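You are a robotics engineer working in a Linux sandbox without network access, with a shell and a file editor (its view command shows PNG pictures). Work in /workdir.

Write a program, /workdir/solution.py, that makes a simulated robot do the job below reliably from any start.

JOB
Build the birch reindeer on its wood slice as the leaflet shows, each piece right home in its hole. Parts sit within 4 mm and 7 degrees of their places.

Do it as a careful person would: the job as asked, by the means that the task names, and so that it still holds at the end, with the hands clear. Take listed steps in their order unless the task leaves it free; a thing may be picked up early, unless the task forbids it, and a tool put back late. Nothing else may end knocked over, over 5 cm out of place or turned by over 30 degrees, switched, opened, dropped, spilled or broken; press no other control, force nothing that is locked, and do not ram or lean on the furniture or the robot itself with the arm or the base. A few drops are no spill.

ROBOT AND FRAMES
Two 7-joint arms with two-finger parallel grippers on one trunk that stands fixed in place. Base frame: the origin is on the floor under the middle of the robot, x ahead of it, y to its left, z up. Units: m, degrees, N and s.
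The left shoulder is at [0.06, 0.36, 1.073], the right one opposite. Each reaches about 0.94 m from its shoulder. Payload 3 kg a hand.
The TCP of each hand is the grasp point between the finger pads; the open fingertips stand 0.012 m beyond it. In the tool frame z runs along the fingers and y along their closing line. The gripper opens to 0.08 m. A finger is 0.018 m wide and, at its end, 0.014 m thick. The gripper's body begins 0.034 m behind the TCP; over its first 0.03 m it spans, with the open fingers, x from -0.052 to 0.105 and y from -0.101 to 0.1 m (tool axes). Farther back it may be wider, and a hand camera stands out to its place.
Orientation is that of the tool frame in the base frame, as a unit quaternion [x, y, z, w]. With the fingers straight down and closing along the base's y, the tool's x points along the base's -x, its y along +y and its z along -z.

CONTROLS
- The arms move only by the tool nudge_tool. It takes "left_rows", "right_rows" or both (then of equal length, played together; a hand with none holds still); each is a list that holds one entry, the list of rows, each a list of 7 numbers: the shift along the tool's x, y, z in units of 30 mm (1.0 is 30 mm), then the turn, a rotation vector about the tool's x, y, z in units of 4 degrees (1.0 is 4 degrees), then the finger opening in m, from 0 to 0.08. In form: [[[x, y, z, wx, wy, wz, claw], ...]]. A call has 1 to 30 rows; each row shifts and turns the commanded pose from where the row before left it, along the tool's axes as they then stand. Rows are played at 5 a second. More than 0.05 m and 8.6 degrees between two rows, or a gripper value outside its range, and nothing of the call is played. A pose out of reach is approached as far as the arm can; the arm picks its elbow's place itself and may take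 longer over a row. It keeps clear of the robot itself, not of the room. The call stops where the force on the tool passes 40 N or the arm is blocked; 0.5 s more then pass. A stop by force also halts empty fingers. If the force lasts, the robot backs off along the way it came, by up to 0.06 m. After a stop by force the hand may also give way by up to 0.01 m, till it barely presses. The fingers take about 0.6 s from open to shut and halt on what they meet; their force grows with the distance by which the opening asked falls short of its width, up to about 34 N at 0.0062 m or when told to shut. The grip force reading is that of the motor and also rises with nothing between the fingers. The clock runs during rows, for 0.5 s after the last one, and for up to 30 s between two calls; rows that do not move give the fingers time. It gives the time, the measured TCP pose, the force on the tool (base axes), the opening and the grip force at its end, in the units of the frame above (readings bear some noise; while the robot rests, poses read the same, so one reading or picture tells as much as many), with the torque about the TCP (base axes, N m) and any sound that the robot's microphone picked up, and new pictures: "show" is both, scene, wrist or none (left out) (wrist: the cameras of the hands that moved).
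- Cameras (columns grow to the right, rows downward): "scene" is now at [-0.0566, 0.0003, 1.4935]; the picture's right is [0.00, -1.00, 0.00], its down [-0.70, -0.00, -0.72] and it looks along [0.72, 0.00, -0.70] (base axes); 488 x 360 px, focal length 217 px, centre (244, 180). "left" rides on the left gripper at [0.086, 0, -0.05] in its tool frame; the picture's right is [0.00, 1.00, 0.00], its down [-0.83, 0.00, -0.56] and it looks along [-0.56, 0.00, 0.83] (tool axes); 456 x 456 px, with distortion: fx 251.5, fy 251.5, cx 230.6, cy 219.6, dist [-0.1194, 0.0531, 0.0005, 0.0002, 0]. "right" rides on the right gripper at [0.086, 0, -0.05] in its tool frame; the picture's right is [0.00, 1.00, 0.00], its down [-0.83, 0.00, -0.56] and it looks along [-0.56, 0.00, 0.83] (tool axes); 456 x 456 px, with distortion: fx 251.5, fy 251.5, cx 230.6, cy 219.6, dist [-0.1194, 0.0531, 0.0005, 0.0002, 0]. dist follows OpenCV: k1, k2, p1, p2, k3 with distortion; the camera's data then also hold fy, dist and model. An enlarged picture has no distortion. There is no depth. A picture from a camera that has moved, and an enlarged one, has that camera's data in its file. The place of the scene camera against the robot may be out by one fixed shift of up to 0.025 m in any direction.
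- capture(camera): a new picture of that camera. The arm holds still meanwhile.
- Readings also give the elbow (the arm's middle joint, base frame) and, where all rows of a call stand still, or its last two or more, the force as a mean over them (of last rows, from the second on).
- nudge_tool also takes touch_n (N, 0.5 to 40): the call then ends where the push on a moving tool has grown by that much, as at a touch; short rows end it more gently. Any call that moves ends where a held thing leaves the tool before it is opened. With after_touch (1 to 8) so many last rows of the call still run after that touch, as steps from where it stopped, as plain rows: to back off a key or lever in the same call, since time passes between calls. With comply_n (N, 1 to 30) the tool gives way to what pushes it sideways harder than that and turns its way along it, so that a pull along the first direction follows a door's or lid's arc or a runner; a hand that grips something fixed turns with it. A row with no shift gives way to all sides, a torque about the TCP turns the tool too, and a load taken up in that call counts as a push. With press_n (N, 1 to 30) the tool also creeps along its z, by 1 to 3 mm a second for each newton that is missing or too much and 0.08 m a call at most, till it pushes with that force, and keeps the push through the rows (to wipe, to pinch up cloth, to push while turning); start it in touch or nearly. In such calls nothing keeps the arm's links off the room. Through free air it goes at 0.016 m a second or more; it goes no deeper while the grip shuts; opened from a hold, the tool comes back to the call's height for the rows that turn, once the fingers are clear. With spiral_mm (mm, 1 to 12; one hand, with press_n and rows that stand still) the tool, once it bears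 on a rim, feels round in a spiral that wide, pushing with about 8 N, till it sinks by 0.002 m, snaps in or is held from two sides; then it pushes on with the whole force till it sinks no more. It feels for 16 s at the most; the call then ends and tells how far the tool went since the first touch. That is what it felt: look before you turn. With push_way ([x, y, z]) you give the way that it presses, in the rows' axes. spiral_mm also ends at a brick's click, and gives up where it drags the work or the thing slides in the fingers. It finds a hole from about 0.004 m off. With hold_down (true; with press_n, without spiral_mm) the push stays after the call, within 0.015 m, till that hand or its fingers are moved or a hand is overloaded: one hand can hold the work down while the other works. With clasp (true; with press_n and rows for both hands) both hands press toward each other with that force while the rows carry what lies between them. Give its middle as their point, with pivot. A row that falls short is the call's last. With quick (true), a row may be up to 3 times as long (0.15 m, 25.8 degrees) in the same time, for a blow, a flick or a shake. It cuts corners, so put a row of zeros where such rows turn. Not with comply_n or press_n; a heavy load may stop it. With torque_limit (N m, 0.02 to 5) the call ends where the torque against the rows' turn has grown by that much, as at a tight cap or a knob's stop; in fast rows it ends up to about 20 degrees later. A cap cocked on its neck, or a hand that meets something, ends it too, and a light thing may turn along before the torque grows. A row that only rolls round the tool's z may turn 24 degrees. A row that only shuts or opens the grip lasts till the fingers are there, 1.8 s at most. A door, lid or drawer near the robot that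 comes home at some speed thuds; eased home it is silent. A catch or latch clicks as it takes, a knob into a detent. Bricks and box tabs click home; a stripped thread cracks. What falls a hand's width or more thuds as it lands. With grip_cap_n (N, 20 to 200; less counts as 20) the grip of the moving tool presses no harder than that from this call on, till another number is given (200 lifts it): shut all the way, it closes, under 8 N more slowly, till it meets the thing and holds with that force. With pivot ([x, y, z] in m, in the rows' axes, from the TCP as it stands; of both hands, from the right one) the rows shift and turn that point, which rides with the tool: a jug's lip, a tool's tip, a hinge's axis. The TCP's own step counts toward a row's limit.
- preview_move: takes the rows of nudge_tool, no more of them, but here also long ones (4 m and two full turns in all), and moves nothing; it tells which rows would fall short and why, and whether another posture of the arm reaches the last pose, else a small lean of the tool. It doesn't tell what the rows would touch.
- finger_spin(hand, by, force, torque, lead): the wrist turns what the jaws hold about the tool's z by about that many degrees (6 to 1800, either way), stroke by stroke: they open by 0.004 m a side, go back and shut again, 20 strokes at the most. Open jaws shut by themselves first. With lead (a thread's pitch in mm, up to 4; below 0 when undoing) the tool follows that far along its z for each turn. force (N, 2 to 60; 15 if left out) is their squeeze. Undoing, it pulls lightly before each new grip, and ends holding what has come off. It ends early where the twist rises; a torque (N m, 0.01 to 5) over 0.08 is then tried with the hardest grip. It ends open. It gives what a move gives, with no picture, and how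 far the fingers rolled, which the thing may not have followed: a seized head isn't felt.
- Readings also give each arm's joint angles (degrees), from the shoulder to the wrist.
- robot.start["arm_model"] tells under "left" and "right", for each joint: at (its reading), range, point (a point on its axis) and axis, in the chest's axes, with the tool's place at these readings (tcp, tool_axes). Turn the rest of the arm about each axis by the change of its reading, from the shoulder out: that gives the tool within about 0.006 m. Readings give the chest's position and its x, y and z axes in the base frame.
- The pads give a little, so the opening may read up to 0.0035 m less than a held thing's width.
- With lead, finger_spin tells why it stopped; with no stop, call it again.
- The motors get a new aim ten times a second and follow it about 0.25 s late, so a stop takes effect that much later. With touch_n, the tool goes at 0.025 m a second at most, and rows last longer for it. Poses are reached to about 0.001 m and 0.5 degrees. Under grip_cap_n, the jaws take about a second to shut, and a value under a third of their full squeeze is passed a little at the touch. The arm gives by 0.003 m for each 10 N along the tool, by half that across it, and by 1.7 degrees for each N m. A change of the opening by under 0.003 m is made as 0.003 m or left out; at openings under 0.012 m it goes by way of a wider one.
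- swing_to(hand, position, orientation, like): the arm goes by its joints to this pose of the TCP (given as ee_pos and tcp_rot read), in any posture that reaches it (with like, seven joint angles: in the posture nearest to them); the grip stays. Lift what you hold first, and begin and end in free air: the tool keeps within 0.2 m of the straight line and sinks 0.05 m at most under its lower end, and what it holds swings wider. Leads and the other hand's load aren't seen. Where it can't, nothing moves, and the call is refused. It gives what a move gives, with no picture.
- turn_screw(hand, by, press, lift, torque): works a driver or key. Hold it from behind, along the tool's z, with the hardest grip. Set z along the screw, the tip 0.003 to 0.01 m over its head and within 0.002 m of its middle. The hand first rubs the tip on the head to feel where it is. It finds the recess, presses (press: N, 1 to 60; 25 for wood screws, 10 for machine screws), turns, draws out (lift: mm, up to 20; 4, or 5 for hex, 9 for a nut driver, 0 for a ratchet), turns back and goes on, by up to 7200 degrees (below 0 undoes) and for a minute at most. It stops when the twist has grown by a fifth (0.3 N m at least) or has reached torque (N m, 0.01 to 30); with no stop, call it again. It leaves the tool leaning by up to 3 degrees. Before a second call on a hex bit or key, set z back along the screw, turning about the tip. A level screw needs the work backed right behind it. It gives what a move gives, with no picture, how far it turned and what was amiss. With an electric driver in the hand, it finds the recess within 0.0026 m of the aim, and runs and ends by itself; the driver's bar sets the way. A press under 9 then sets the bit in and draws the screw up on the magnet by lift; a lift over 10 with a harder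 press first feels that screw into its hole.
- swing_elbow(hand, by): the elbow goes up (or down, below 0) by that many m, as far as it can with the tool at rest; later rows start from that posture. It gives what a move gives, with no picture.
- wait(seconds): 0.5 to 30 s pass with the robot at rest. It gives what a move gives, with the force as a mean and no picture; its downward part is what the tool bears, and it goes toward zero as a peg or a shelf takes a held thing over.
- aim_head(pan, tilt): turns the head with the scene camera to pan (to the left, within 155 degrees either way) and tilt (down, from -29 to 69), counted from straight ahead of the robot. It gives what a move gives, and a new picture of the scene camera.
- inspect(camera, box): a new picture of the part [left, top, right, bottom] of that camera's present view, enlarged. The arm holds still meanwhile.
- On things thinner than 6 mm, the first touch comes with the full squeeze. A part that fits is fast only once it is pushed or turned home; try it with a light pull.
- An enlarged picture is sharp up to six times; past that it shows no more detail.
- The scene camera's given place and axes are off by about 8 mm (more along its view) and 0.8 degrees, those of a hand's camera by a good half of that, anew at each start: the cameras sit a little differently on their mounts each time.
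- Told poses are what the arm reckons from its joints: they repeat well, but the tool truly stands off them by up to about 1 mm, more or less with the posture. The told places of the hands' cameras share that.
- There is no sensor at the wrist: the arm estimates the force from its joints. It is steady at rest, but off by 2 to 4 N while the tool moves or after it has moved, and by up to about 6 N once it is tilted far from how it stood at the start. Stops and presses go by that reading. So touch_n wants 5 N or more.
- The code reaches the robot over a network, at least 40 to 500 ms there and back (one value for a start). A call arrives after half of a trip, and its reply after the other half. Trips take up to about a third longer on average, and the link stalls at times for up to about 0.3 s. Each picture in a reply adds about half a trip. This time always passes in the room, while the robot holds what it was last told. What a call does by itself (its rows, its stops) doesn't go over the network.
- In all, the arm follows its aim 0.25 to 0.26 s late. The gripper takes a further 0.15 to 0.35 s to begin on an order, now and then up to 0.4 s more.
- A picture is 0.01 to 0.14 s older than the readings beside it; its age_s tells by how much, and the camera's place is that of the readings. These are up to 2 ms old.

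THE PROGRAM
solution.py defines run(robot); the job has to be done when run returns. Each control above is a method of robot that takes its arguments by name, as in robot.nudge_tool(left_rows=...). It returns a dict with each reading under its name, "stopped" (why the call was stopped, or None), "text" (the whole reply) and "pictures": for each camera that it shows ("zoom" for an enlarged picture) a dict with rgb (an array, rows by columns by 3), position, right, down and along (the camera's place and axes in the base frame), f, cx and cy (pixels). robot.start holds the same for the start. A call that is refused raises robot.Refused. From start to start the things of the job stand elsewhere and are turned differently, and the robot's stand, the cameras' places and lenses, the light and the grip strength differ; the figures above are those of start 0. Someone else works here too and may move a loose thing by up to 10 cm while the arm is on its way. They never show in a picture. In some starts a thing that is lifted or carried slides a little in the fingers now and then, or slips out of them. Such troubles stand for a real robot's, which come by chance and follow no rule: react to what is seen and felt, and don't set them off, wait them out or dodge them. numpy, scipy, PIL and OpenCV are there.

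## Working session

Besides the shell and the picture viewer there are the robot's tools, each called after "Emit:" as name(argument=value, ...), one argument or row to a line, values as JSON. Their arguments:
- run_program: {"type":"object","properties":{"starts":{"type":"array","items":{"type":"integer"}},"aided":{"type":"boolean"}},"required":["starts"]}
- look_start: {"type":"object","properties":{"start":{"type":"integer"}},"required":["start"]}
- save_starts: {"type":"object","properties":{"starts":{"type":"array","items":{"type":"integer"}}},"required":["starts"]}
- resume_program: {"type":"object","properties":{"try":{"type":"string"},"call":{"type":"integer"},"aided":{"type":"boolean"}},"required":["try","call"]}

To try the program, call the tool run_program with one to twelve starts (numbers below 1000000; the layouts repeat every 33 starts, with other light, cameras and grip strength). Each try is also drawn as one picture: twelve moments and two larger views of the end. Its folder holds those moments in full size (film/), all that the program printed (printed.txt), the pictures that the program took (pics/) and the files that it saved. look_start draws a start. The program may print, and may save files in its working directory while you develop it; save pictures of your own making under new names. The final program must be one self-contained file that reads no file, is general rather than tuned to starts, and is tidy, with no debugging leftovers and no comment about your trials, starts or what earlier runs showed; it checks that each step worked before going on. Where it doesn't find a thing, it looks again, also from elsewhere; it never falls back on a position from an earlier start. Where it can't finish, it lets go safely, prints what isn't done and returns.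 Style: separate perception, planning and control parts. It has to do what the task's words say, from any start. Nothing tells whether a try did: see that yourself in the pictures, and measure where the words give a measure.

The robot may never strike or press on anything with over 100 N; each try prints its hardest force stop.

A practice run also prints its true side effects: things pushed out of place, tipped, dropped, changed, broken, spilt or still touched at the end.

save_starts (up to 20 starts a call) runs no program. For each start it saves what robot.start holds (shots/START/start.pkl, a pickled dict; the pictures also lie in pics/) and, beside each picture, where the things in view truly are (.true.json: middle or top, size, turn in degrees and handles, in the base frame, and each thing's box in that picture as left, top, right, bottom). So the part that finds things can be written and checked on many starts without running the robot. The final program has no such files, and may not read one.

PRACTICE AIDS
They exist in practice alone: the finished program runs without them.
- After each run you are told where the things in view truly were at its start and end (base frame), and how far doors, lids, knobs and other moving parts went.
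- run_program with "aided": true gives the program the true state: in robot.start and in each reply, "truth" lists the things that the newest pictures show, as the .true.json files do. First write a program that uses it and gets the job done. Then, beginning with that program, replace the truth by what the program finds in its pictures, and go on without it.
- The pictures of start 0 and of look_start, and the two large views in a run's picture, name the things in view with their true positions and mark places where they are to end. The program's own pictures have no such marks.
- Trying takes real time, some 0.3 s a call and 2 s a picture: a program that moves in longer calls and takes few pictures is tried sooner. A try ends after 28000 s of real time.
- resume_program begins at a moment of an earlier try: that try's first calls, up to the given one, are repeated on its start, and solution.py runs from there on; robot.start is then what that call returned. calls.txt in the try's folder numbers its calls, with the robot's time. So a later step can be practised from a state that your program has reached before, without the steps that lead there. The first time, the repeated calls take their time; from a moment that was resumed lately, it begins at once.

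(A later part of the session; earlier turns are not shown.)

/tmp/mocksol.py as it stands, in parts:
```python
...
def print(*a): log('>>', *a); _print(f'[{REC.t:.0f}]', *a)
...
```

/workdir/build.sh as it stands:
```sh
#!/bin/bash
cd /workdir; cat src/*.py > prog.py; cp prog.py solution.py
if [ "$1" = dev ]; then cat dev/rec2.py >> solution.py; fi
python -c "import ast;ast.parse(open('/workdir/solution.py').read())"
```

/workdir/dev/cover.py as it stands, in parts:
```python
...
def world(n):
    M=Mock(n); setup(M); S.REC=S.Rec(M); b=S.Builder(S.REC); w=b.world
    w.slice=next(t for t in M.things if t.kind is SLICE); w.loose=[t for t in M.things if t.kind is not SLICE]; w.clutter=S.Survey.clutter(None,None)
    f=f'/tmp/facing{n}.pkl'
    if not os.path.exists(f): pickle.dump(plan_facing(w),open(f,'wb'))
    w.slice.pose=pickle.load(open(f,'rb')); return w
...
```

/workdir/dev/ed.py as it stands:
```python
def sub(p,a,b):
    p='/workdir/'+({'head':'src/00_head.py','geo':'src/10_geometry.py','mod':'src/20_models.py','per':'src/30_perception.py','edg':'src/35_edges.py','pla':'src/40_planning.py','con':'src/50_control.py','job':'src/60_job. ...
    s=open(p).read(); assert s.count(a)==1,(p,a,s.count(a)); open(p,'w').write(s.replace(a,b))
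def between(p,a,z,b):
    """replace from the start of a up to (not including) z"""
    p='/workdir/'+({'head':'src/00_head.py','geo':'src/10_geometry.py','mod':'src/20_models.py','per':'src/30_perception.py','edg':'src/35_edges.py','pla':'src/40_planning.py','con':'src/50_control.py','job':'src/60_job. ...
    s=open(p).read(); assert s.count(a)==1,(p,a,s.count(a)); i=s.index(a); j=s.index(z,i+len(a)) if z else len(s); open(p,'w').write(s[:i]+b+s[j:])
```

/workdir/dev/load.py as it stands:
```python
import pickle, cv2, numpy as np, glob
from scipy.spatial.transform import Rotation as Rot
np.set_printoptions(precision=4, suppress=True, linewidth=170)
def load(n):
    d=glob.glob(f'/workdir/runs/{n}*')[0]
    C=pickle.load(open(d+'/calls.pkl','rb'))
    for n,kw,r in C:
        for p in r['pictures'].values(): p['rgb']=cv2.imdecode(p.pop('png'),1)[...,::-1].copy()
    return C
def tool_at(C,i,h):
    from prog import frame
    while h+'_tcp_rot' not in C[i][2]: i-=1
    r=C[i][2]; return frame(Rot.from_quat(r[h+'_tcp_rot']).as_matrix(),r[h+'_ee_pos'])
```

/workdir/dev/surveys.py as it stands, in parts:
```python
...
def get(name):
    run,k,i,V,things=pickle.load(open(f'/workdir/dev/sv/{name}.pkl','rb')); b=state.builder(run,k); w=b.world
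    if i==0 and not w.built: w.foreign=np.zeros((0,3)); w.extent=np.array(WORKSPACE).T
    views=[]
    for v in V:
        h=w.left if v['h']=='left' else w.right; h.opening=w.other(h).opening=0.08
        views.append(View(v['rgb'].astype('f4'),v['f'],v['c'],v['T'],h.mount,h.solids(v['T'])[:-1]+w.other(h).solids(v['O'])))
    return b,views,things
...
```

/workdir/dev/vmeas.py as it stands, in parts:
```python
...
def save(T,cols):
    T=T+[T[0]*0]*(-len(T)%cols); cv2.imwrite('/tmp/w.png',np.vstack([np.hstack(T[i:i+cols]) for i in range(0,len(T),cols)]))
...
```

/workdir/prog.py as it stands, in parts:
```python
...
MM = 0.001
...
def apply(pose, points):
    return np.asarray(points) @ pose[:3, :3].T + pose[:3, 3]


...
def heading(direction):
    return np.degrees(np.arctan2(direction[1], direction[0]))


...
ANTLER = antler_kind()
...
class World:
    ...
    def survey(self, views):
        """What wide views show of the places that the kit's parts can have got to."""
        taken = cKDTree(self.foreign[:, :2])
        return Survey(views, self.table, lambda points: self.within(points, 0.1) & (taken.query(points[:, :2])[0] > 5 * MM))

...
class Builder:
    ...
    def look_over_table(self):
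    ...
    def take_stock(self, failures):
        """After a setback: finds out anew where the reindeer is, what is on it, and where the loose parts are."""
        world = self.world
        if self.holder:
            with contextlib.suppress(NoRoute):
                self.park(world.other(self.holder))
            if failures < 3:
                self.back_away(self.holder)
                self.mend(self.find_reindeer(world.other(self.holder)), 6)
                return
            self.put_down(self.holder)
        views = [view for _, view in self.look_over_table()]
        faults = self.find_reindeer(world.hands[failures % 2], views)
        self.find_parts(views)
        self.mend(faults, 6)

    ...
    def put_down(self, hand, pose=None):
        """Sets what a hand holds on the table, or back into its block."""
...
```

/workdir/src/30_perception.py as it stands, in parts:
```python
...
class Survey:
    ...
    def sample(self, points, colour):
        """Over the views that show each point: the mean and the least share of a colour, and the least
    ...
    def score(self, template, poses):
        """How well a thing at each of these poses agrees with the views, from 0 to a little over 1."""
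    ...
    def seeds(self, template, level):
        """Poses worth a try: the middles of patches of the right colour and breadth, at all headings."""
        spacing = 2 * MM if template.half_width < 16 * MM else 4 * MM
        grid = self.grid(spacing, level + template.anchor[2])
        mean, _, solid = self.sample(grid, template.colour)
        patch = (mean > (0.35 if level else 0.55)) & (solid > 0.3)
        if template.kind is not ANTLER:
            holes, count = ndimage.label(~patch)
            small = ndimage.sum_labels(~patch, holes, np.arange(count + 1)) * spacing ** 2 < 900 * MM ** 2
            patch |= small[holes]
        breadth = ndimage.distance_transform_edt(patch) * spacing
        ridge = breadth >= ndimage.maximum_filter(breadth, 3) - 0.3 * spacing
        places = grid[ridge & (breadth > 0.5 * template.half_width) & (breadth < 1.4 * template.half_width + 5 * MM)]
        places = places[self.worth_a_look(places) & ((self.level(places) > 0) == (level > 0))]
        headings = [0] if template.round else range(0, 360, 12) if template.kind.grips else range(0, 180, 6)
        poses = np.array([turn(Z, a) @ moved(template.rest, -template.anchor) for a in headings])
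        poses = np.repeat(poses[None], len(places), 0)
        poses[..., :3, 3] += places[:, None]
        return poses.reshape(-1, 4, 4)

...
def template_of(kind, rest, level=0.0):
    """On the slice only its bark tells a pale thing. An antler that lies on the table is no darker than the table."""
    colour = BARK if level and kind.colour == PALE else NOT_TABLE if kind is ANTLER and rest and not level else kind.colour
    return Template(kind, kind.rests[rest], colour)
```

```bash
cd /workdir && export OMP_NUM_THREADS=1; cat > /tmp/s1.py <<'E'
import sys,time; sys.path.insert(0,'/workdir/dev')
from surveys import *
import PIL.Image
b,views,things=get('040_start154_0'); w=b.world; s=w.survey(views); t=template_of(ANTLER,0)
true=[p for n,p in things if n=='antler']
poses=s.seeds(t,0.0); sc=s.score(t,poses); print(len(poses))
for p in true:
    a=apply(p,np.array((11,0,27))*MM); print('true',(p[:3,3]*1e3).round(1),heading(p[:3,0]),s.score(t,p[None]),(a*1e3).round(1))
    an=np.array([apply(q,np.array((11,0,27))*MM) for q in poses[::30]]); d=np.linalg.norm(an-a,axis=1)
    for i in np.argsort(d)[:5]:
        k=i*30+sc[i*30:i*30+30].argmax(); print('   ',(an[i]*1e3).round(1),round(d[i]*1e3,1),sc[k].round(2),round(heading(poses[k][:3,0])))
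grid=s.grid(2*MM,t.anchor[2]); mean,_,solid=s.sample(grid,t.colour)
i,j=np.unravel_index(np.linalg.norm(grid-a,axis=-1).argmin(),grid.shape[:2])
im=np.nan_to_num(np.concatenate([mean[i-30:i+30,j-40:j+40],solid[i-30:i+30,j-40:j+40],((mean>.55)&(solid>.3))[i-30:i+30,j-40:j+40]],0))
PIL.Image.fromarray((im*255).astype('u1')).resize((80*5,180*5),0).save('/tmp/w.png')
E
python /tmp/s1.py
```

```text
25050
true [ 689.7 -242.5  760.4] 0.7536116236256849 [0.92] [ 700.7 -242.3  787.4]
    [ 700.  -242.   787.4] 0.8 0.92 0
    [ 704.  -242.   787.4] 3.3 0.83 0
    [ 704.  -244.   787.4] 3.7 0.71 12
    [ 706.  -242.   787.4] 5.3 0.76 0
    [ 706.  -244.   787.4] 5.5 0.66 12
true [ 689.  -196.7  760.4] -1.6922936705102143 [0.89] [ 700.  -197.   787.4]
    [ 692.  -192.   787.4] 9.4 0.53 -12
    [ 696.  -188.   787.4] 9.9 0.44 -36
    [ 710.  -198.   787.4] 10.0 0.62 180
    [ 710.  -196.   787.4] 10.0 0.57 -168
    [ 700.  -208.   787.4] 11.0 0.46 108
```

View /tmp/w.png

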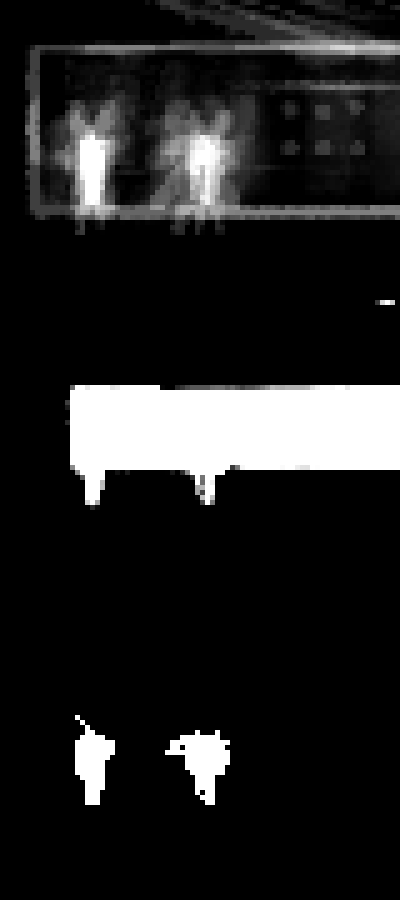

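```bash
cd /workdir && export OMP_NUM_THREADS=1; python - <<'E'
import sys; sys.path.insert(0,'dev')
from ed import *
sub('per',"(breadth < 1.4 * template.half_width + 5 * MM)]","(breadth < 1.4 * template.half_width + 10 * MM)]")
E
./build.sh dev; (python dev/tsv.py 020 025 028 030 031_start10 >/tmp/a.txt & python dev/tsv.py 031_start11 035 038 040 >/tmp/b.txt; wait); cat /tmp/a.txt /tmp/b.txt | grep -v "LOST \[\] NEW \[\] MISSING \[\]"; cat /tmp/a.txt /tmp/b.txt | wc -l
```

```text
031_start107_0 10 16s LOST ['antler[783 422 760]'] NEW ['antler[ 714 -315  760]'] MISSING []
031_start115_1 10 13s LOST [] NEW ['antler block[745 -56 760]'] MISSING []
031_start115_3 10 19s LOST ['antler[894 536 760]'] NEW ['antler[ 714 -155  742]!'] MISSING []
035_start149_1 10 11s LOST ['leg[756 106 826]!'] NEW ['leg[792  70 770]!'] MISSING []
035_start149_2 10 11s LOST ['leg[754 109 821]!'] NEW ['leg[792  70 770]!'] MISSING []
035_start149_4 10 11s LOST ['leg[ 596 -181  809]!'] NEW ['leg[792  70 770]!'] MISSING []
038_1 10 10s LOST ['leg[ 893 -120  763]!'] NEW ['leg[761  67 806]'] MISSING []
038_2 10 10s LOST ['leg[ 895 -117  757]!'] NEW ['leg[761  67 806]'] MISSING []
040_start153_0 10 15s LOST ['tail[706 514 769]'] NEW ['tail[ 834 -142  769]'] MISSING []
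040_start153_1 10 7s LOST ['head[869 371 776]!'] NEW ['head[748 253 754]'] MISSING []
040_start153_2 10 7s LOST ['head[700 509 776]!'] NEW ['head[748 254 754]'] MISSING []
68
```

```bash
cd /workdir && export OMP_NUM_THREADS=1; python - <<'E'
import sys; sys.path.insert(0,'dev')
from ed import *
sub('job',"""            self.put_down(self.holder)
        views = [view for _, view in self.look_over_table()]
""","""            self.put_down(self.holder)
        if failures % 4 == 0:
            world.foreign = np.zeros((0, 3))        # a part may have been taken for clutter
        views = [view for _, view in self.look_over_table()]
""")
E
./build.sh dev; cat dev/mockall.sh; cat build.sh; timeout 560 bash dev/mockall.sh 19 21 2>&1 | tail -12
```

```text
#!/bin/bash
cd /workdir; export OMP_NUM_THREADS=1; cp solution.py /tmp/mocksol.py; : > /tmp/all.txt
printf '%s\n' "$@" | xargs -P 2 -I{} sh -c 'python dev/mock.py {} >> /tmp/all.txt 2>&1'
grep -v -E "few samples|every piece|no route .* visit" /tmp/all.txt | cut -c1-110 | awk '/^==/{printf "%s%s ", $2, $4; next} !s[$2$3$4$5$6$7$8$9]++{print "\n" $0}'
#!/bin/bash
cd /workdir; cat src/*.py > prog.py; cp prog.py solution.py
if [ "$1" = dev ]; then cat dev/rec2.py >> solution.py; fi
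python -c "import ast;ast.parse(open('/workdir/solution.py').read())"
    self.verify(part, views + [self.look_closely(hand, part)])

  File "/workdir/solution.py", line 2293, in verify

    seen = measure_loose(finders, part, world.ground_under(part.position))

  File "/workdir/solution.py", line 1181, in measure_loose

    guesses = [pin_pose(finders, kind, thing.pose, ground) if kind in PINS else thing.pose]

TypeError: setup.<locals>.<lambda>() takes 3 positional arguments but 4 were given
19:608s 
```

```bash
cd /workdir && sed -n 215,660p src/40_planning.py
```

```text
    """The room that the hands have to move in."""

    def __init__(self, world, without=(), extra=()):
        self.ground_under, self.shunned = world.ground_under, world.shunned
        self.points = np.concatenate([world.clutter, *[t.points for t in world.things(without)], *extra])
        self.tree = cKDTree(self.points)

    def room(self, hulls, tool, spine, enough):
        """How clear a hand and its forearm are of the ground, and of all else."""
        lowest = min((hull.points @ tool[2, :3]).min() for hull in hulls) + tool[2, 3]
        berth = ARM_RADIUS + ARM_MARGIN
        arm = self.tree.query(spine, distance_upper_bound=berth + enough)[0].min() - berth
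        return (min(lowest, spine[:, 2].min() - ARM_RADIUS) - self.ground_under(tool[:3, 3]),
                min(arm, room_around(hulls, (self.points - tool[:3, 3]) @ tool[:3, :3], enough)))

    def around(self, point):
        """The same, for hands that stay close to a point; quicker to ask."""
        part = copy.copy(self)
        part.points = self.points[np.linalg.norm(self.points - point, axis=1) < 0.3]
        return part


def space_of(world, hand, without=()):
    """The room that one hand has while the other stays where it is."""
    other = world.other(hand)
    return Space(world, without, [other.surface(other.tool, other.joints)])


def tightness(room, ample):
    return 4 * max(0.0, 1 - room / ample) ** 3 if room > 0.7 * MM else np.inf


# ---------- routes ----------

def raised(hand, tool, joints, level):
    """The tool lifted till all that it carries is above a level, and drawn in if the arm needs that."""
    lowest = min(apply(tool, hull.points)[:, 2].min() for hull in hand.hulls)
    inward = unit((hand.arm.shoulder - tool[:3, 3]) * (1, 1, 0))
    poses = [moved(tool, max(0.0, level - lowest) * Z + pull * inward) for pull in (0, 0.02, 0.05, 0.09)]
    q, strain = hand.arm.solve(poses, joints)
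    first = np.argmax(np.isfinite(strain))
    return poses[first], q[first]


@dataclass
class Route:
    """Tool poses on the way up, tool poses with their joint angles across, and tool poses on the way down."""
    up: list
    across: list
    down: list


def steps_aside(tool):
    """Offsets by which a hand may get out from under something before it rises; the first is none."""
    level = [apply(turn(Z, heading(-tool[:3, 2]) + angle), X) for angle in (0, 60, -60, 120, -120, 180)]
    return [0 * Z] + [length * way for length in (0.05, 0.1) for way in (-tool[:3, 2], *level)]


def polyline(corners, stride):
    return [pose for a, b in zip(corners, corners[1:]) if gap(a, b)[0] > 0.1 * MM for pose in line(a, b, stride)]


def plan_route(world, hand, goal, floor):
    """The way of a hand to a goal, as low over a floor as there is room."""
    arm, hulls, space, stride = hand.arm, hand.hulls, space_of(world, hand), (25 if hand.load else 42) * MM
    (goal_joints,), (strain,) = arm.solve([goal])
    if not np.isfinite(strain):
        raise NoRoute(f"the {hand.name} hand cannot reach where it has to go")

    def rooms(poses, q):
        return (min(space.room(hulls, pose, spine, 30 * MM)) for pose, spine in zip(poses, arm.spines(q)))

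    def ascent(end, joints, offsets, level, needed):
        """The corners of a way from an end of the route up to a level, and the joint angles there. Offsets
        that lead to no free way are struck off, as they would not for a higher level either."""
        needed = min(needed, next(rooms([end], joints[None])) - 1 * MM)
        while offsets:
            foot = moved(end, offsets[0])
            top, top_joints = raised(hand, foot, joints, level)
            poses = polyline([end, foot, top], 15 * MM) + [top]
            q, strain = arm.solve(poses, joints)
            if (np.isfinite(strain).all() or not offsets[0].any()) and all(room >= needed for room in rooms(poses, q)):
                return [end, foot, top], top_joints
            del offsets[0]
        return None, None

    levels = ([0.0] if gap(hand.tool, goal)[0] < 0.1 else []) + list(world.table + np.arange(floor, 0.42, 0.04))
    for wide, narrow in ((25 * MM, 8 * MM), (10 * MM, 2 * MM)):
        exits, entries = steps_aside(hand.tool), steps_aside(goal)
        for level in levels:
            (up, qa), (down, qb) = (ascent(hand.tool, hand.joints, exits, level, narrow),
                                    ascent(goal, goal_joints, entries, level, narrow))
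            if not (up and down):
                break
            swings = int((np.degrees(np.abs(qb - qa)) / LONGEST_SWING).max()) + 1
            q = np.linspace(qa, qb, 14 * swings + 1)
            poses = arm.forward(q)[0]
            if all(room >= wide for room in rooms(poses, q)):
                across = list(zip([*poses[14:-1:14], down[-1]], q[14::14]))
                return Route(polyline(up, stride), across, polyline(down[::-1], stride))
    raise NoRoute(f"there is no free way for the {hand.name} hand")


# ---------- where to take and to put a part ----------

@dataclass
class Stand:
    """A tool pose for one grip on a part at a given place."""
    cost: float
    tool: np.ndarray = None


def plan_stands(space, hand, part, grips, seated=False):
    """For each grip, the best tool pose to take a loose part, or to let a part go in its seat."""
    kind, arm, space = part.kind, hand.arm, space.around(part.position)
    way = part.pose[:3, 2] if seated else Z
    pose, ample = (moved(part.pose, SHORT_OF_HOME * way), 5 * MM) if seated else (part.pose, 14 * MM)
    tools = np.array([pose @ kind.symmetries @ grip.pose for grip in grips]).reshape(-1, 4, 4)
    q, strain = np.zeros((len(tools), 7)), np.where(tools[:, 2, 2] < 0.2, 0.0, np.inf)
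    lift = shift(*way * (kind.entry + 20 * MM))
    for step, poses in enumerate((tools, tools @ shift(z=-APPROACH), lift @ tools)):
        open_ = np.isfinite(strain)
        q[open_], more = arm.solve(poses[open_], q[open_] if step else None)
        strain[open_] = np.maximum(strain[open_], more + 0.4 * (1 + poses[open_, 2, 2]))
        spines = spines if step else arm.spines(q)
    for failed in space.shunned:
        strain += 2 * (np.abs((tools - failed)[:, :3] * (1, 1, 1, 10)).max((1, 2)) < 0.15)
    stands = []
    for grip, members in zip(grips, np.arange(len(tools)).reshape(-1, len(kind.symmetries))):
        best = Stand(np.inf)
        for k in members[np.argsort(strain[members])]:
            if strain[k] >= best.cost - 0.05:
                break
            cost, worst = strain[k], np.array([ample, ample])
            for offset in (0 * Z, -0.015 * tools[k, :3, 2], -0.04 * tools[k, :3, 2], 0.015 * way, lift[:3, 3]):
                if cost < best.cost:
                    room = space.room(gripper_hulls(grip.opening), moved(tools[k], offset), spines[k] + offset, ample)
                    worst = np.minimum(worst, room)
                    cost = strain[k] + tightness(worst[0], 6 * MM) + tightness(worst[1], ample)
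            if cost < best.cost:
                best = Stand(cost, tools[k])
        stands.append(best)
    return stands


def costs(stands):
    return np.array([stand.cost for stand in stands])


@dataclass
class Transfer:
    """How a part gets into the hand that will put it in: by passing it on, or by way of a stop on the table."""
    cost: float
    hand: Hand = None
    grip: Grip = None
    tool: np.ndarray = None
    passes: list = field(default_factory=list)      # the grips of the hands that take it over, in turn
    stopover: np.ndarray = None
    push: np.ndarray = None                         # if set, the part is not taken up but pushed by this offset


def plan_transfer(world, part, place):
    """The cheapest way to bring a loose part to its place."""
    kind, space = part.kind, Space(world, [part])
    grips = usable_grips(kind)
    dislike = np.array([grip.cost for grip in grips])
    picks = {hand: plan_stands(space, hand, part, grips) for hand in world.hands}
    puts = {hand: costs(plan_stands(space, hand, place, grips, True)) for hand in world.hands}

    def cheapest(onward):
        """The best transfer, given for each hand what it costs to go on from each grip."""
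        totals = {hand: costs(picks[hand]) + dislike + onward[hand] for hand in world.hands}
        hand = min(totals, key=lambda h: totals[h].min())
        k = totals[hand].argmin()
        return k, Transfer(totals[hand][k], hand, grips[k], picks[hand][k].tool)

    _, best = cheapest(puts)
    if best.cost > 6 and not kind.spins:
        onward, choices = puts, []
        for _ in range(2):
            options = {hand: 5 + passing_costs(kind) + dislike + onward[world.other(hand)] for hand in world.hands}
            onward = {hand: options[hand].min(1) for hand in world.hands}
            choices.insert(0, {hand: options[hand].argmin(1) for hand in world.hands})
            k, transfer = cheapest(onward)
            giver = transfer.hand
            for choice in choices:
                k, giver = choice[giver][k], world.other(giver)
                transfer.passes.append(grips[k])
            best = min(best, transfer, key=lambda t: t.cost)
    if best.cost > 8 and kind is not ANTLER:
        for spot in (spot for rest in kind.firm_rests for spot in free_spots(world, space, kind, rest)[:8]):
            there = {hand: costs(plan_stands(space, hand, spot, grips)) for hand in world.hands}
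            rest = min((there[hand] + dislike + puts[hand]).min() for hand in world.hands)
            _, transfer = cheapest({hand: 4 + there[hand] + rest for hand in world.hands})
            transfer.stopover = spot.pose
            best = min(best, transfer, key=lambda t: t.cost)
    return best


def plan_rescue(world, part):
    """A way to get a part out of a tight spot: any hold on it, and a roomy place to lay it as it lies now; a pin
    that stands on its ball is left leaning, to fall over. Failing that, a log may be pushed."""
    space, best = Space(world, [part]), Transfer(np.inf)
    grips = rough_grips(part) + (usable_grips(part.kind) if part.kind in LOGS else [])
    tip_over = turn(Y, 30 * part.on_its_ball)
    spots = free_spots(world, space, part.kind, tip_over @ frame(part.pose[:3, :3]))[:8]
    for hand in world.hands if grips else ():
        picks = plan_stands(space, hand, part, grips)
        for k in np.argsort(costs(picks) + [grip.cost for grip in grips])[:4]:
            for spot in spots:
                cost = 15 + picks[k].cost + grips[k].cost + plan_stands(space, hand, spot, [grips[k]])[0].cost
                if cost < best.cost:
                    best = Transfer(cost, hand, grips[k], picks[k].tool, stopover=spot.pose)
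    return min(best, plan_push(world, part), key=lambda t: t.cost) if best.cost > 25 and part.kind in LOGS else best


def plan_push(world, part):
    """A way to push a log that no hand can take, along the table to where one can."""
    space, grips, best = Space(world, [part]), usable_grips(part.kind), Transfer(np.inf)
    for way in (sign * unit(axis * (1, 1, 0)) for axis in part.pose[:3, :3].T if abs(axis[2]) < 0.3 for sign in (1, -1)):
        pushers = pushing_grips(part, way)
        starts = {hand: plan_stands(space, hand, part, pushers) for hand in world.hands}
        for distance in np.arange(20, 81, 12) * MM:
            there = part.at(shift(*distance * way))
            if not world.on_table(there.points) or space.tree.query(there.points)[0].min() < 5 * MM:
                break
            totals = {hand: costs(starts[hand]) + costs(plan_stands(space, hand, there, pushers)) for hand in world.hands}
            hand = min(totals, key=lambda h: totals[h].min())
            k, cost = totals[hand].argmin(), 20 + totals[hand].min()
            if cost < best.cost:
                cost += min((costs(plan_stands(space, h, there, grips)) + [g.cost for g in grips]).min() for h in world.hands)
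            if cost < best.cost:
                best = Transfer(cost, hand, pushers[k], starts[hand][k].tool, push=distance * way)
    return best


def plan_fetch(world, seat):
    """The loose part to bring to a seat next, and how: one that has fallen onto the slice, or else the easiest."""
    parts = [part for part in world.loose if part.kind is seat.kind]
    parts = [part for part in parts if world.over_slice(part.position)] or parts
    plans = [(part, plan_transfer(world, part, world.place_of(seat))) for part in parts]
    if all(transfer.cost > 25 for _, transfer in plans):
        plans += [(part, plan_rescue(world, part)) for part, _ in plans]
    return min(plans, key=lambda plan: plan[1].cost, default=(None, Transfer(np.inf)))


def plan_facing(world):
    """The slice's holes let the reindeer face either way. Gives the slice's pose for the way that is easier
    to build, and the parts that will be hemmed in when their turn comes."""
    def forecast(pose):
        trial, effort, hemmed_in = replace(world, slice=Thing(SLICE, pose), built={}, loose=list(world.loose)), 0.0, []
        for seat in SEATS:
            if seat.kind is not LEG:
                plans = [(plan_transfer(trial, t, trial.place_of(seat)).cost, t) for t in trial.loose if t.kind is seat.kind]
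                cost, part = min(plans, key=lambda plan: plan[0], default=(0.0, None))
                trial.loose = [t for t in trial.loose if t is not part and t.kind is not LEG]
                effort += min(cost, 50)
                hemmed_in += [part] if cost > 25 and seat.kind is not ANTLER else []
            trial.built[seat] = trial.place_of(seat)
        return effort, pose, hemmed_in

    return min(forecast(world.slice.pose), forecast(world.slice.pose @ turn(Z, 180)), key=lambda f: f[0])[1:]


def plan_put_down(world, hand):
    """The pose in which a hand can leave what it holds: back where it was, at rest on a free spot of the table,
    or else just over one, as it lies in the fingers."""
    kind, space = hand.load.kind, space_of(world, hand)
    hand_low = min(apply(DOWN, hull.points)[:, 2].min() for hull in hand.hulls)
    over = shift(z=apply(DOWN, hand.load.points)[:, 2].min() - hand_low + SKIM)
    resting = (spot for rest in kind.firm_rests for spot in free_spots(world, space, kind, rest))
    as_held = (spot.at(over) for yaw in (0, 90, 180, 270)
               for spot in free_spots(world, space, kind, frame((turn(Z, yaw) @ DOWN @ hand.load.pose)[:3, :3])))
    for spot in itertools.chain([] if kind in PINS else [hand.origin], resting, as_held):
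        if plan_stands(space, hand, spot, [hand.grip])[0].cost < 6:
            return spot.pose
    raise Trouble(f"there is no place to put the {kind.name} down")


def free_spots(world, space, kind, rest):
    """Places on the table where a part can be put down, roomy ones within easy reach of both arms first."""
    rest = moved(rest, -apply(rest, kind.points)[:, 2].min() * Z)
    marks, spots = spread(kind.points, 60), []
    for x, y in itertools.product(*(np.arange(low + 0.015, high, 0.02) for low, high in world.extent.T)):
        for yaw in range(0, 360 if abs(rest[2, 2]) < 0.99 or not kind.spins else 1, 45):
            pose = shift(x, y, world.table) @ turn(Z, yaw) @ rest
            room = space.tree.query(apply(pose, marks), distance_upper_bound=45 * MM)[0].min()
            if room > 15 * MM and world.on_table(apply(pose, marks)):
                spots.append((np.hypot(x - 0.55, y) - 6 * min(room, 45 * MM), pose))
    chosen = []
    for _, pose in sorted(spots, key=lambda s: s[0]):
        if len(chosen) < 24 and all(gap(pose, c.pose)[0] > 0.05 or gap(pose, c.pose)[1] > 60 for c in chosen):
            chosen.append(Thing(kind, pose))
    return chosen


def plan_meeting(world, giver, grip):
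    """A pose for the giving hand in free air, over the table if that can be, at which the other can take its load
    by a grip."""
    taker, space = world.other(giver), Space(world)
    relative = giver.load.pose @ grip.pose
    places = [shift(x, y, world.table + z) for x in (0.5, 0.57, 0.64) for y in (-0.08, 0.08, 0.2) for z in (0.22, 0.32)]
    tools = np.concatenate([place @ ATTITUDES for place in places])
    tools = tools[(tools @ relative)[:, 2, 2] < 0.2]
    (q, strain), (their_q, their_strain) = giver.arm.solve(tools), taker.arm.solve(tools @ relative)
    strain += their_strain + 3 * (tools[:, 2, 3] - world.table) + 2 * (tools[:, 0, 3] < world.extent[0, 0] + 0.02)
    for k in np.argsort(strain)[:np.isfinite(strain).sum()]:
        own, theirs = giver.arm.spines(q[[k]])[0], taker.arm.spines(their_q[[k]])[0]
        apart = np.linalg.norm(own[:, None] - theirs, axis=-1).min()
        if (apart > 3 * ARM_RADIUS and min(space.room(giver.hulls, tools[k], own, 0.05)) > 0.04
                and min(space.room(taker.hulls, tools[k] @ relative, theirs, 0.05)) > 0.04):
            return tools[k]
    raise Trouble(f"the hands cannot meet to pass the {giver.load.kind.name}")


# ---------- where to look from ----------

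def plan_outlooks(world, hand, target, distances, room, spins=1, lowest=10):
    """Free tool poses from which a hand's camera looks at a point, with their costs: the easiest for each
    direction of view, so many degrees above the level at least, and each of so many ranges of the camera's roll."""
    sights = [CAMERA_MOUNT[:3, 3] + d * apply(turn(Y, -angle), Z) for d in distances for angle in (12, 30, 48)]
    tools = np.concatenate([shift(*target) @ ATTITUDES @ shift(*-sight) for sight in sights])
    tools = tools[tools[:, 2, 3] > world.table + 0.11]
    q, cost = hand.arm.solve(tools)
    outward = (tools @ CAMERA_MOUNT)[:, :3, 3] - target
    distance = np.linalg.norm(outward, axis=1)
    cost += 5 * distance + 0.7 * (1 + tools[:, 2, 2])
    slope, bearing = np.arcsin(outward[:, 2] / distance), np.arctan2(outward[:, 1], outward[:, 0])
    roll = np.arctan2(tools[:, 1, 0], tools[:, 0, 0]) % (2 * np.pi)
    bins = np.c_[slope // 0.35, bearing * np.cos(slope // 0.35 * 0.35) // 0.45, roll * spins // (2 * np.pi)]
    space, hulls, found, tries = space_of(world, hand), hand.hulls, {}, collections.Counter()
    for k in np.argsort(cost)[:np.isfinite(cost).sum()]:
        key = tuple(bins[k])
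        if key not in found and tries[key] < 5 and slope[k] > np.radians(lowest):
            tries[key] += 1
            if min(space.room(hulls, tools[k], hand.arm.spines(q[[k]])[0], room)) >= room:
                found[key] = Stand(cost[k], tools[k])
    return list(found.values())


def survey_stations(world, hand):
    """Tool poses from which a hand's camera looks down on its half of the table, from near and from far."""
    stations = {"left": [(0.60, 0.44, 0, 12), (0.60, 0.24, 0, 12), (0.80, 0.44, -150, 16), (0.80, 0.24, 180, 16),
                         (0.80, 0.05, 180, 22)],
                "right": [(0.60, -0.33, 0, 12), (0.60, -0.14, 0, 12), (0.59, 0.04, 0, 8), (0.80, -0.14, 180, 16),
                          (0.80, -0.33, 150, 16)]}
    return [shift(x, y, world.table + 0.39) @ turn(Z, yaw) @ turn(Y, lean) @ DOWN @ shift(*-CAMERA_MOUNT[:3, 3])
            for x, y, yaw, lean in stations[hand.name]]


def parking(world, hand):
    return shift(0.5, 1.4 * hand.arm.shoulder[1], world.table + 0.32) @ DOWN


def is_parked(world, hand):
    return gap(hand.tool, parking(world, hand))[0] < 0.02


def varied(stands, count):
    """So many tool poses, easy ones, that are turned as differently as can be."""
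    chosen = [min(stands, key=lambda s: s.cost).tool] if stands else []
    while len(chosen) < min(count, len(stands)):
        chosen.append(max(stands, key=lambda s: min(gap(s.tool, c)[1] for c in chosen) - 12 * s.cost).tool)
    return chosen


def plan_review(world, hand):
    """Two tool poses from which a hand's camera sees the reindeer's parts best between them."""
    middle, parts = joined(world.reindeer).points.mean(0), world.reindeer[-7:]
    middle[2] = (world.table + max(t.points[:, 2].max() for t in parts)) / 2
    stands = plan_outlooks(world, hand, middle, (0.3, 0.36), 50 * MM, lowest=25)
    chosen = []

    def doubt(stand):
        views = [hand.outlook(s.tool) for s in chosen + [stand]]
        return 0.3 * stand.cost + np.mean([uncertainty([EdgeFinder(v, world.blockers([t])) for v in views], t,
                                                       STANDING_LEEWAY if t.kind is SLICE else SEATED_LEEWAY.about(t.pose),
                                                       t.position) for t in parts]) / (0.2 * MM)

    while len(chosen) < min(2, len(stands)):
        chosen.append(min((s for s in stands if not any(s is c for c in chosen)), key=doubt))
    return [stand.tool for stand in chosen]


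def plan_side_looks(world, hand, tool):
    """Roomy tool poses beside and above one that waits over a part, the lowest first."""
    poses = [moved(tool @ shift(y=side * (40 + rise / 2) * MM), rise * MM * Z) for rise in (30, 70, 120) for side in (1, -1)]
    space, hulls, (q, strain) = space_of(world, hand), hand.hulls, hand.arm.solve(poses)
    return [pose for pose, spine, cost in zip(poses, hand.arm.spines(q), strain)
            if np.isfinite(cost) and min(space.room(hulls, pose, spine, 20 * MM)) >= 20 * MM]


def plan_study(world, part):
    """The hand that has the easier look at a part, and two tool poses from which it sees it."""
    options = {hand: plan_outlooks(world, hand, part.position, (0.2, 0.28), 40 * MM, lowest=45) for hand in world.hands}
    hand = max(options, key=lambda h: len(options[h]))
    return hand, varied(options[hand], 2)


def plan_peek(world, hand, seat, gate):
    """A tool pose a little before the gate of a seat, from which its own camera sees best where the seat is."""
    place, guides = world.place_of(seat), world.guides(seat)
    way, guide, blockers = place.pose[:3, 2], joined(guides), world.blockers(guides)
    sideways = gate[:3, 1]
    offsets = [back * MM * way + side * MM * sideways + ahead * MM * np.cross(way, sideways)
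               for back in ((22, 34) if seat.kind in PEGS else (14, 30))
               for side, ahead in ((0, 0), (25, 0), (-25, 0), (55, 0), (-55, 0), (0, 25), (0, -25))]
    space, hulls, best = space_of(world, hand), hand.hulls, Stand(np.inf, moved(gate, offsets[0]))
    q, strain = hand.arm.solve([moved(gate, offset) for offset in offsets])
    for offset, spine, cost in zip(offsets, hand.arm.spines(q), strain):
        tool, over = moved(gate, offset), moved(gate, (offset @ way) * way)
        room = min(min(space.room(hulls, pose, spine, 12 * MM)) for pose in line(over, tool, 10 * MM))
        finder = EdgeFinder(hand.outlook(tool), blockers + hand.load.at(tool).solids)
        doubt = uncertainty([finder], guide, GUIDE_LEEWAY, place.mouth)
        cost = 0.3 * cost + tightness(room - 2 * MM, 10 * MM) + doubt / (0.2 * MM) + np.linalg.norm(offset) / (40 * MM)
        if cost < best.cost:
            best = Stand(cost, tool)
    return best.tool


def plan_witness(world, holder, guides, earlier):
    """Poses from which the other hand's camera adds to what the holder's own and earlier views show of its load,
    and also sees some guides; the best first."""
    witness, held, guide = world.other(holder), holder.held, joined(guides) if guides else None
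    known = [EdgeFinder(view, world.blockers()) for view in (holder.outlook(holder.tool), *earlier)]
    in_the_way, stands = holder.solids(holder.tool), plan_outlooks(world, witness, held.tip, (0.2, 0.27, 0.36), 60 * MM)
    for stand in stands:
        view = witness.outlook(stand.tool)
        view.focal, view.centre = view.framing(held.tip, 60 * MM)
        doubt = uncertainty(known + [EdgeFinder(view, world.blockers() + in_the_way)], held, holder.load_leeway, held.tip)
        if guide:
            finder = EdgeFinder(view, world.blockers(guides) + in_the_way + held.solids)
            doubt += 0.25 * uncertainty([finder], guide, ARMS_LEEWAY, held.tip)
        stand.cost = 0.4 * stand.cost + doubt / (0.15 * MM)
    return [stand.tool for stand in sorted(stands, key=lambda s: s.cost)]
```

```bash
cd /workdir && grep -n "pin_pose" dev/mock.py; cat src/00_head.py src/10_geometry.py src/50_control.py
```

```text
57:    S.pin_pose=lambda f,k,g:g
"""Builds the birch reindeer on its wood slice, in the leaflet's order.

Parts: geometry, part models, perception, planning, control, and the job itself.
Lengths are in m, angles in degrees, poses are 4x4 matrices in the robot's base frame.
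"""
import collections
import contextlib
import copy
import functools
import itertools
from dataclasses import dataclass, field, replace

import cv2
import numpy as np
from scipy import ndimage
from scipy.optimize import least_squares
from scipy.spatial import cKDTree
from scipy.spatial.transform import Rotation

MM = 0.001
X, Y, Z = np.eye(3)
WORKSPACE = ((0.46, 1.02), (-0.52, 0.64))   # the stretch of x and y that the hands can work on
TABLE_GUESS = 0.74                          # the table's height, till it is measured
TALLEST = 0.275                             # the leaflets' height
LEAFLET_LEAN = 27                           # how far from upright they stand, at the least


class Trouble(Exception):
    """A step did not work out; the message says what was seen or felt."""


class NoRoute(Trouble):
    """A hand has no free way to a goal."""


class Refusal(NoRoute):
    """The robot would not make a move."""


# ======================================================================================
# Geometry
# ======================================================================================

def unit(v):
    v = np.asarray(v, float)
    return v / np.maximum(np.linalg.norm(v, axis=-1, keepdims=True), 1e-12)


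def frame(rotation=None, position=(0, 0, 0)):
    pose = np.eye(4)
    if rotation is not None:
        pose[:3, :3] = rotation
    pose[:3, 3] = position
    return pose


def shift(x=0.0, y=0.0, z=0.0):
    return frame(None, (x, y, z))


def turn(axis, degrees):
    return frame(Rotation.from_rotvec(unit(axis) * np.radians(degrees)).as_matrix())


def inverse(pose):
    return np.linalg.inv(pose)


def apply(pose, points):
    return np.asarray(points) @ pose[:3, :3].T + pose[:3, 3]


def moved(pose, offset):
    """The pose shifted by an offset in base axes."""
    return shift(*offset) @ pose


def twisted(pose, step):
    """The pose after a small shift and rotation vector (radians), both in its own axes."""
    return pose @ frame(Rotation.from_rotvec(step[3:]).as_matrix(), step[:3])


def nudged(pose, steps, axes=np.eye(3)):
    """The pose after each of many small shifts and turns about its origin, given in other axes."""
    poses = np.tile(pose, (len(steps), 1, 1))
    poses[:, :3, :3] = Rotation.from_rotvec(steps[:, 3:] @ axes.T).as_matrix() @ pose[:3, :3]
    poses[:, :3, 3] += steps[:, :3] @ axes.T
    return poses


def difference(a, b):
    """The step for which twisted(a, step) is b."""
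    rel = inverse(a) @ b
    return np.r_[rel[:3, 3], Rotation.from_matrix(rel[:3, :3]).as_rotvec()]


def gap(a, b):
    """Distance and angle between two poses."""
    step = difference(a, b)
    return np.linalg.norm(step[:3]), np.degrees(np.linalg.norm(step[3:]))


def line(a, b, stride, turning=7.0):
    """Poses on the straight way from a to b, at most a stride and so many degrees apart."""
    (distance, angle), step = gap(a, b), difference(a, b)
    count = int(max(distance / stride, angle / turning)) + 1
    return [twisted(a, step * (k + 1) / count) for k in range(count)]


def angle_between(u, v):
    return np.degrees(np.arccos(np.clip(unit(u) @ unit(v), -1, 1)))


def heading(direction):
    return np.degrees(np.arctan2(direction[1], direction[0]))


def wrap(degrees):
    return (degrees + 180) % 360 - 180


def ramp(values, low, high):
    return np.clip((values - low) / (high - low), 0, 1)


def spread(points, count):
    """An even selection of so many points."""
    return points[np.linspace(0, len(points) - 1, min(count, len(points))).astype(int)]


def swing(u, v):
    """The smallest rotation that takes direction u to direction v."""
    axis = np.cross(u, v)
    return turn(axis, angle_between(u, v)) if np.linalg.norm(axis) > 1e-9 else np.eye(4)


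@dataclass
class Solid:
    """A box, optionally cut round: about one axis (a cylinder) or about its origin (a ball)."""
    low: np.ndarray
    high: np.ndarray
    pose: np.ndarray = field(default_factory=lambda: np.eye(4))
    round_axes: np.ndarray = None
    radius: float = 0.0

    def at(self, pose):
        return Solid(self.low, self.high, pose @ self.pose, self.round_axes, self.radius)

    def grown(self, margin):
        return Solid(self.low - margin, self.high + margin, self.pose, self.round_axes, self.radius + margin)

    def local(self, points):
        return (points - self.pose[:3, 3]) @ self.pose[:3, :3]

    def distance(self, points):
        """Signed distance of points from the surface, never overrated."""
        p = self.local(points)
        out = np.maximum(self.low - p, p - self.high)
        if self.round_axes is not None:
            radial = np.linalg.norm(p * self.round_axes, axis=-1, keepdims=True) - self.radius
            flat = np.where(self.round_axes > 0, out, -1.0).max(-1, keepdims=True)
            along = np.where(self.round_axes > 0, -1.0, out).max(-1, keepdims=True)
            out = np.concatenate([np.maximum(radial, flat), along], -1)
        return np.linalg.norm(np.maximum(out, 0), axis=-1) + np.minimum(out.max(-1), 0)

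    def span(self, origin, directions):
        """How far along rays from one origin they enter and leave; enter > leave for a miss."""
        o, d = self.local(origin), directions @ self.pose[:3, :3]
        d = np.where(np.abs(d) < 1e-9, 1e-9, d)
        a, b = (self.low - o) / d, (self.high - o) / d
        enter, leave = np.minimum(a, b).max(-1), np.maximum(a, b).min(-1)
        if self.round_axes is not None:
            o, d = o * self.round_axes, d * self.round_axes
            square = (d * d).sum(-1)
            middle = -(d @ o) / square
            half = middle ** 2 - (o @ o - self.radius ** 2) / square
            root = np.sqrt(np.maximum(half, 0))
            enter = np.where(half > 0, np.maximum(enter, middle - root), np.inf)
            leave = np.minimum(leave, middle + root)
        return enter, leave

    def surface(self, spacing):
        """Points spread over the surface."""
        counts = np.ceil((self.high - self.low) / spacing).astype(int) + 1
        ticks = [np.linspace(a, b, n) for a, b, n in zip(self.low, self.high, counts)]
        p = np.stack(np.meshgrid(*ticks, indexing="ij"), -1).reshape(-1, 3)
        p = p[(np.isclose(p, self.low) | np.isclose(p, self.high)).any(1)]
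        if self.round_axes is not None:
            radial = np.linalg.norm(p * self.round_axes, axis=1, keepdims=True)
            p = p * np.where(self.round_axes > 0, np.minimum(1, self.radius / (radial + 1e-9)), 1)
        return apply(self.pose, p)


def box(low, high):
    return Solid(np.array(low) * MM, np.array(high) * MM)


def rod(radius, bottom, top):
    """An upright cylinder; sizes in mm, as for box, log and ball."""
    return Solid(np.array([-radius, -radius, bottom]) * MM, np.array([radius, radius, top]) * MM,
                 round_axes=X + Y, radius=radius * MM)


def log(radius, length, flat):
    """A cylinder along x, cut flat so far under its axis."""
    return Solid(np.array([-length / 2, -radius, -flat]) * MM, np.array([length / 2, radius, radius]) * MM,
                 round_axes=Y + Z, radius=radius * MM)


def ball(radius):
    return Solid(-np.ones(3) * radius * MM, np.ones(3) * radius * MM, round_axes=np.ones(3), radius=radius * MM)


def hidden(eye, points, solids, slack=0.6 * MM):
    """Which points one of the solids hides from the eye."""
    reach = np.linalg.norm(points - eye, axis=-1)
    directions = (points - eye) / reach[..., None]
    covered = np.zeros(reach.shape, bool)
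    for solid in solids:
        enter, leave = solid.span(eye, directions)
        covered |= np.minimum(leave, reach) - np.maximum(enter, 0) > slack
    return covered


class Hull:
    """Solids that move together, for telling how clear they are of other things."""

    def __init__(self, solids, spacing):
        self.solids = solids
        self.points = np.concatenate([s.surface(spacing) for s in solids])
        self.low, self.high = self.points.min(0), self.points.max(0)

    def clearance(self, points, enough):
        for axis in (2, 0, 1):
            points = points[(points[:, axis] > self.low[axis] - enough) & (points[:, axis] < self.high[axis] + enough)]
        return min([enough] + [s.distance(points).min() for s in self.solids if len(points)])


# ======================================================================================
# Control
# ======================================================================================

class Rig:
    """Moves the hands and takes their pictures, and keeps what is known of them up to date."""

    def __init__(self, robot):
        self.robot, start = robot, robot.start
        chest = frame(np.array(start["chest axes"]).T, start["chest position"])
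        self.hands = []
        for name in ("left", "right"):
            picture = start["pictures"][name]
            lens = picture["f"], np.array([picture["cx"], picture["cy"]]), len(picture["rgb"])
            self.hands.append(Hand(name, Arm(start["arm_model"][name], chest), lens, CAMERA_MOUNT))
        self.note(start)
        self.aim = {hand: hand.tool for hand in self.hands}         # the commanded poses
        self.claw = {hand: FULLY_OPEN for hand in self.hands}       # the commanded openings

    def note(self, reply):
        for hand in self.hands:
            hand.tool = frame(Rotation.from_quat(reply[f"{hand.name}_tcp_rot"]).as_matrix(), reply[f"{hand.name}_ee_pos"])
            hand.joints = np.radians(reply[f"{hand.name}_joint angles"])
            hand.opening = max(0.0, reply[f"{hand.name}_width"])

    def order(self, hand, goal, control, /, **arguments):
        """Has one of the robot's controls take a hand to a goal. Any stop is a Trouble, and so is a lost load."""
        try:
            reply = control(**arguments)
        except self.robot.Refused as reason:
            raise Refusal(f"a move of the {hand.name} hand was refused: {reason}") from None
        self.note(reply)
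        short = "out of reach" in reply["text"]
        self.aim[hand] = hand.tool if short or reply["stopped"] else goal
        if hand.load and hand.opening < 2 * MM:
            name, hand.load = hand.load.kind.name, None
            raise Trouble(f"the {name} is no longer in the {hand.name} hand")
        if reply["stopped"]:
            raise Trouble(f"the {hand.name} hand was stopped: {reply['stopped']}")
        if short:
            raise NoRoute(f"the {hand.name} hand fell short of its goal")

    def play(self, hand, poses, rest=0, **options):
        """Leads a hand through poses and lets it rest for so many rows."""
        poses = list(poses) + list(poses[-1:]) * rest
        for first in range(0, len(poses), 30):
            path = [self.aim[hand]] + poses[first:first + 30]
            steps = [difference(a, b) for a, b in zip(path, path[1:])]
            rows = [[*(step[:3] / 0.03).tolist(), *(np.degrees(step[3:]) / 4).tolist(), float(self.claw[hand])]
                    for step in steps]
            self.order(hand, path[-1], self.robot.nudge_tool, **{f"{hand.name}_rows": [rows]}, **options)

    def follow(self, hand, route):
        """Goes along a route. It crosses by the joints, so that the forearm is where the plan has left room for it."""
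        self.play(hand, route.up)
        for pose, joints in route.across:
            self.order(hand, pose, self.robot.swing_to, hand=hand.name, position=pose[:3, 3].tolist(),
                       orientation=Rotation.from_matrix(pose[:3, :3]).as_quat().tolist(), like=np.degrees(joints).tolist())
            planned, actual = hand.arm.spines(np.array([joints, hand.joints]))
            if np.linalg.norm(planned - actual, axis=1).max() > 40 * MM:
                raise NoRoute(f"the {hand.name} arm does not take the planned posture")
        self.play(hand, route.down or [self.aim[hand]], rest=3)

    def glide(self, hand, goal, stride, rest=0, **options):
        self.play(hand, line(self.aim[hand], goal, stride, 4.0), rest, **options)

    def push(self, hand, offset, stride, rest=0):
        self.glide(hand, moved(self.aim[hand], offset), stride, rest)

    def home_in(self, hand, goal, point, way, halts, **options):
        """Comes to a goal along a way, with halts at these distances before it. At each it takes out what
        friction in the joints leaves of an error, as judged at a point that rides with the tool. Gives the miss."""
        bias, lever = np.zeros(3), apply(inverse(goal), point)
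        for halt in (*halts, 0.0):
            target = moved(goal, -halt * way)
            self.glide(hand, moved(target, bias), 5 * MM, **options)
            miss = apply(target, lever) - apply(hand.tool, lever)
            bias = np.clip(bias + 0.75 * miss, -3 * MM, 3 * MM)
        return np.linalg.norm(miss)

    def set_fingers(self, hand, opening):
        if abs(self.claw[hand] - opening) > 0.1 * MM or opening > hand.opening + 2 * MM:
            self.claw[hand] = opening
            self.play(hand, [self.aim[hand]])

    def picture(self, hand, box):
        zoom = self.robot.inspect(camera=hand.name, box=[int(side) for side in box])["pictures"]["zoom"]
        solids = hand.solids(hand.tool)[:-1] + [s for h in self.hands if h is not hand for s in h.solids(h.tool)]
        return View(zoom["rgb"].astype(np.float32), zoom["f"], np.array([zoom["cx"], zoom["cy"]]) - 0.5,
                    hand.tool, hand.mount, solids)

    def wide_picture(self, hand):
        """All that a hand's camera sees beyond the fingers."""
        _, (middle, _), width = hand.lens
        side = 3 * width // 4
        return self.picture(hand, [middle - side // 2, 0, middle - side // 2 + side, side])

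    def close_up(self, hand, points, margin):
        """An enlarged picture of these points and a margin around them."""
        focal, _, width = hand.lens
        pixels, depth = hand.outlook(hand.tool).project(points)
        low, high = np.clip([pixels.min(0), pixels.max(0)], 0, width)
        side = int(np.clip((high - low).max() + 2 * margin * focal / np.median(depth), width / 6 + 1, width))
        corner = np.clip((low + high - side) / 2, 0, width - side).astype(int)
        return self.picture(hand, [*corner, *(corner + side)])
```

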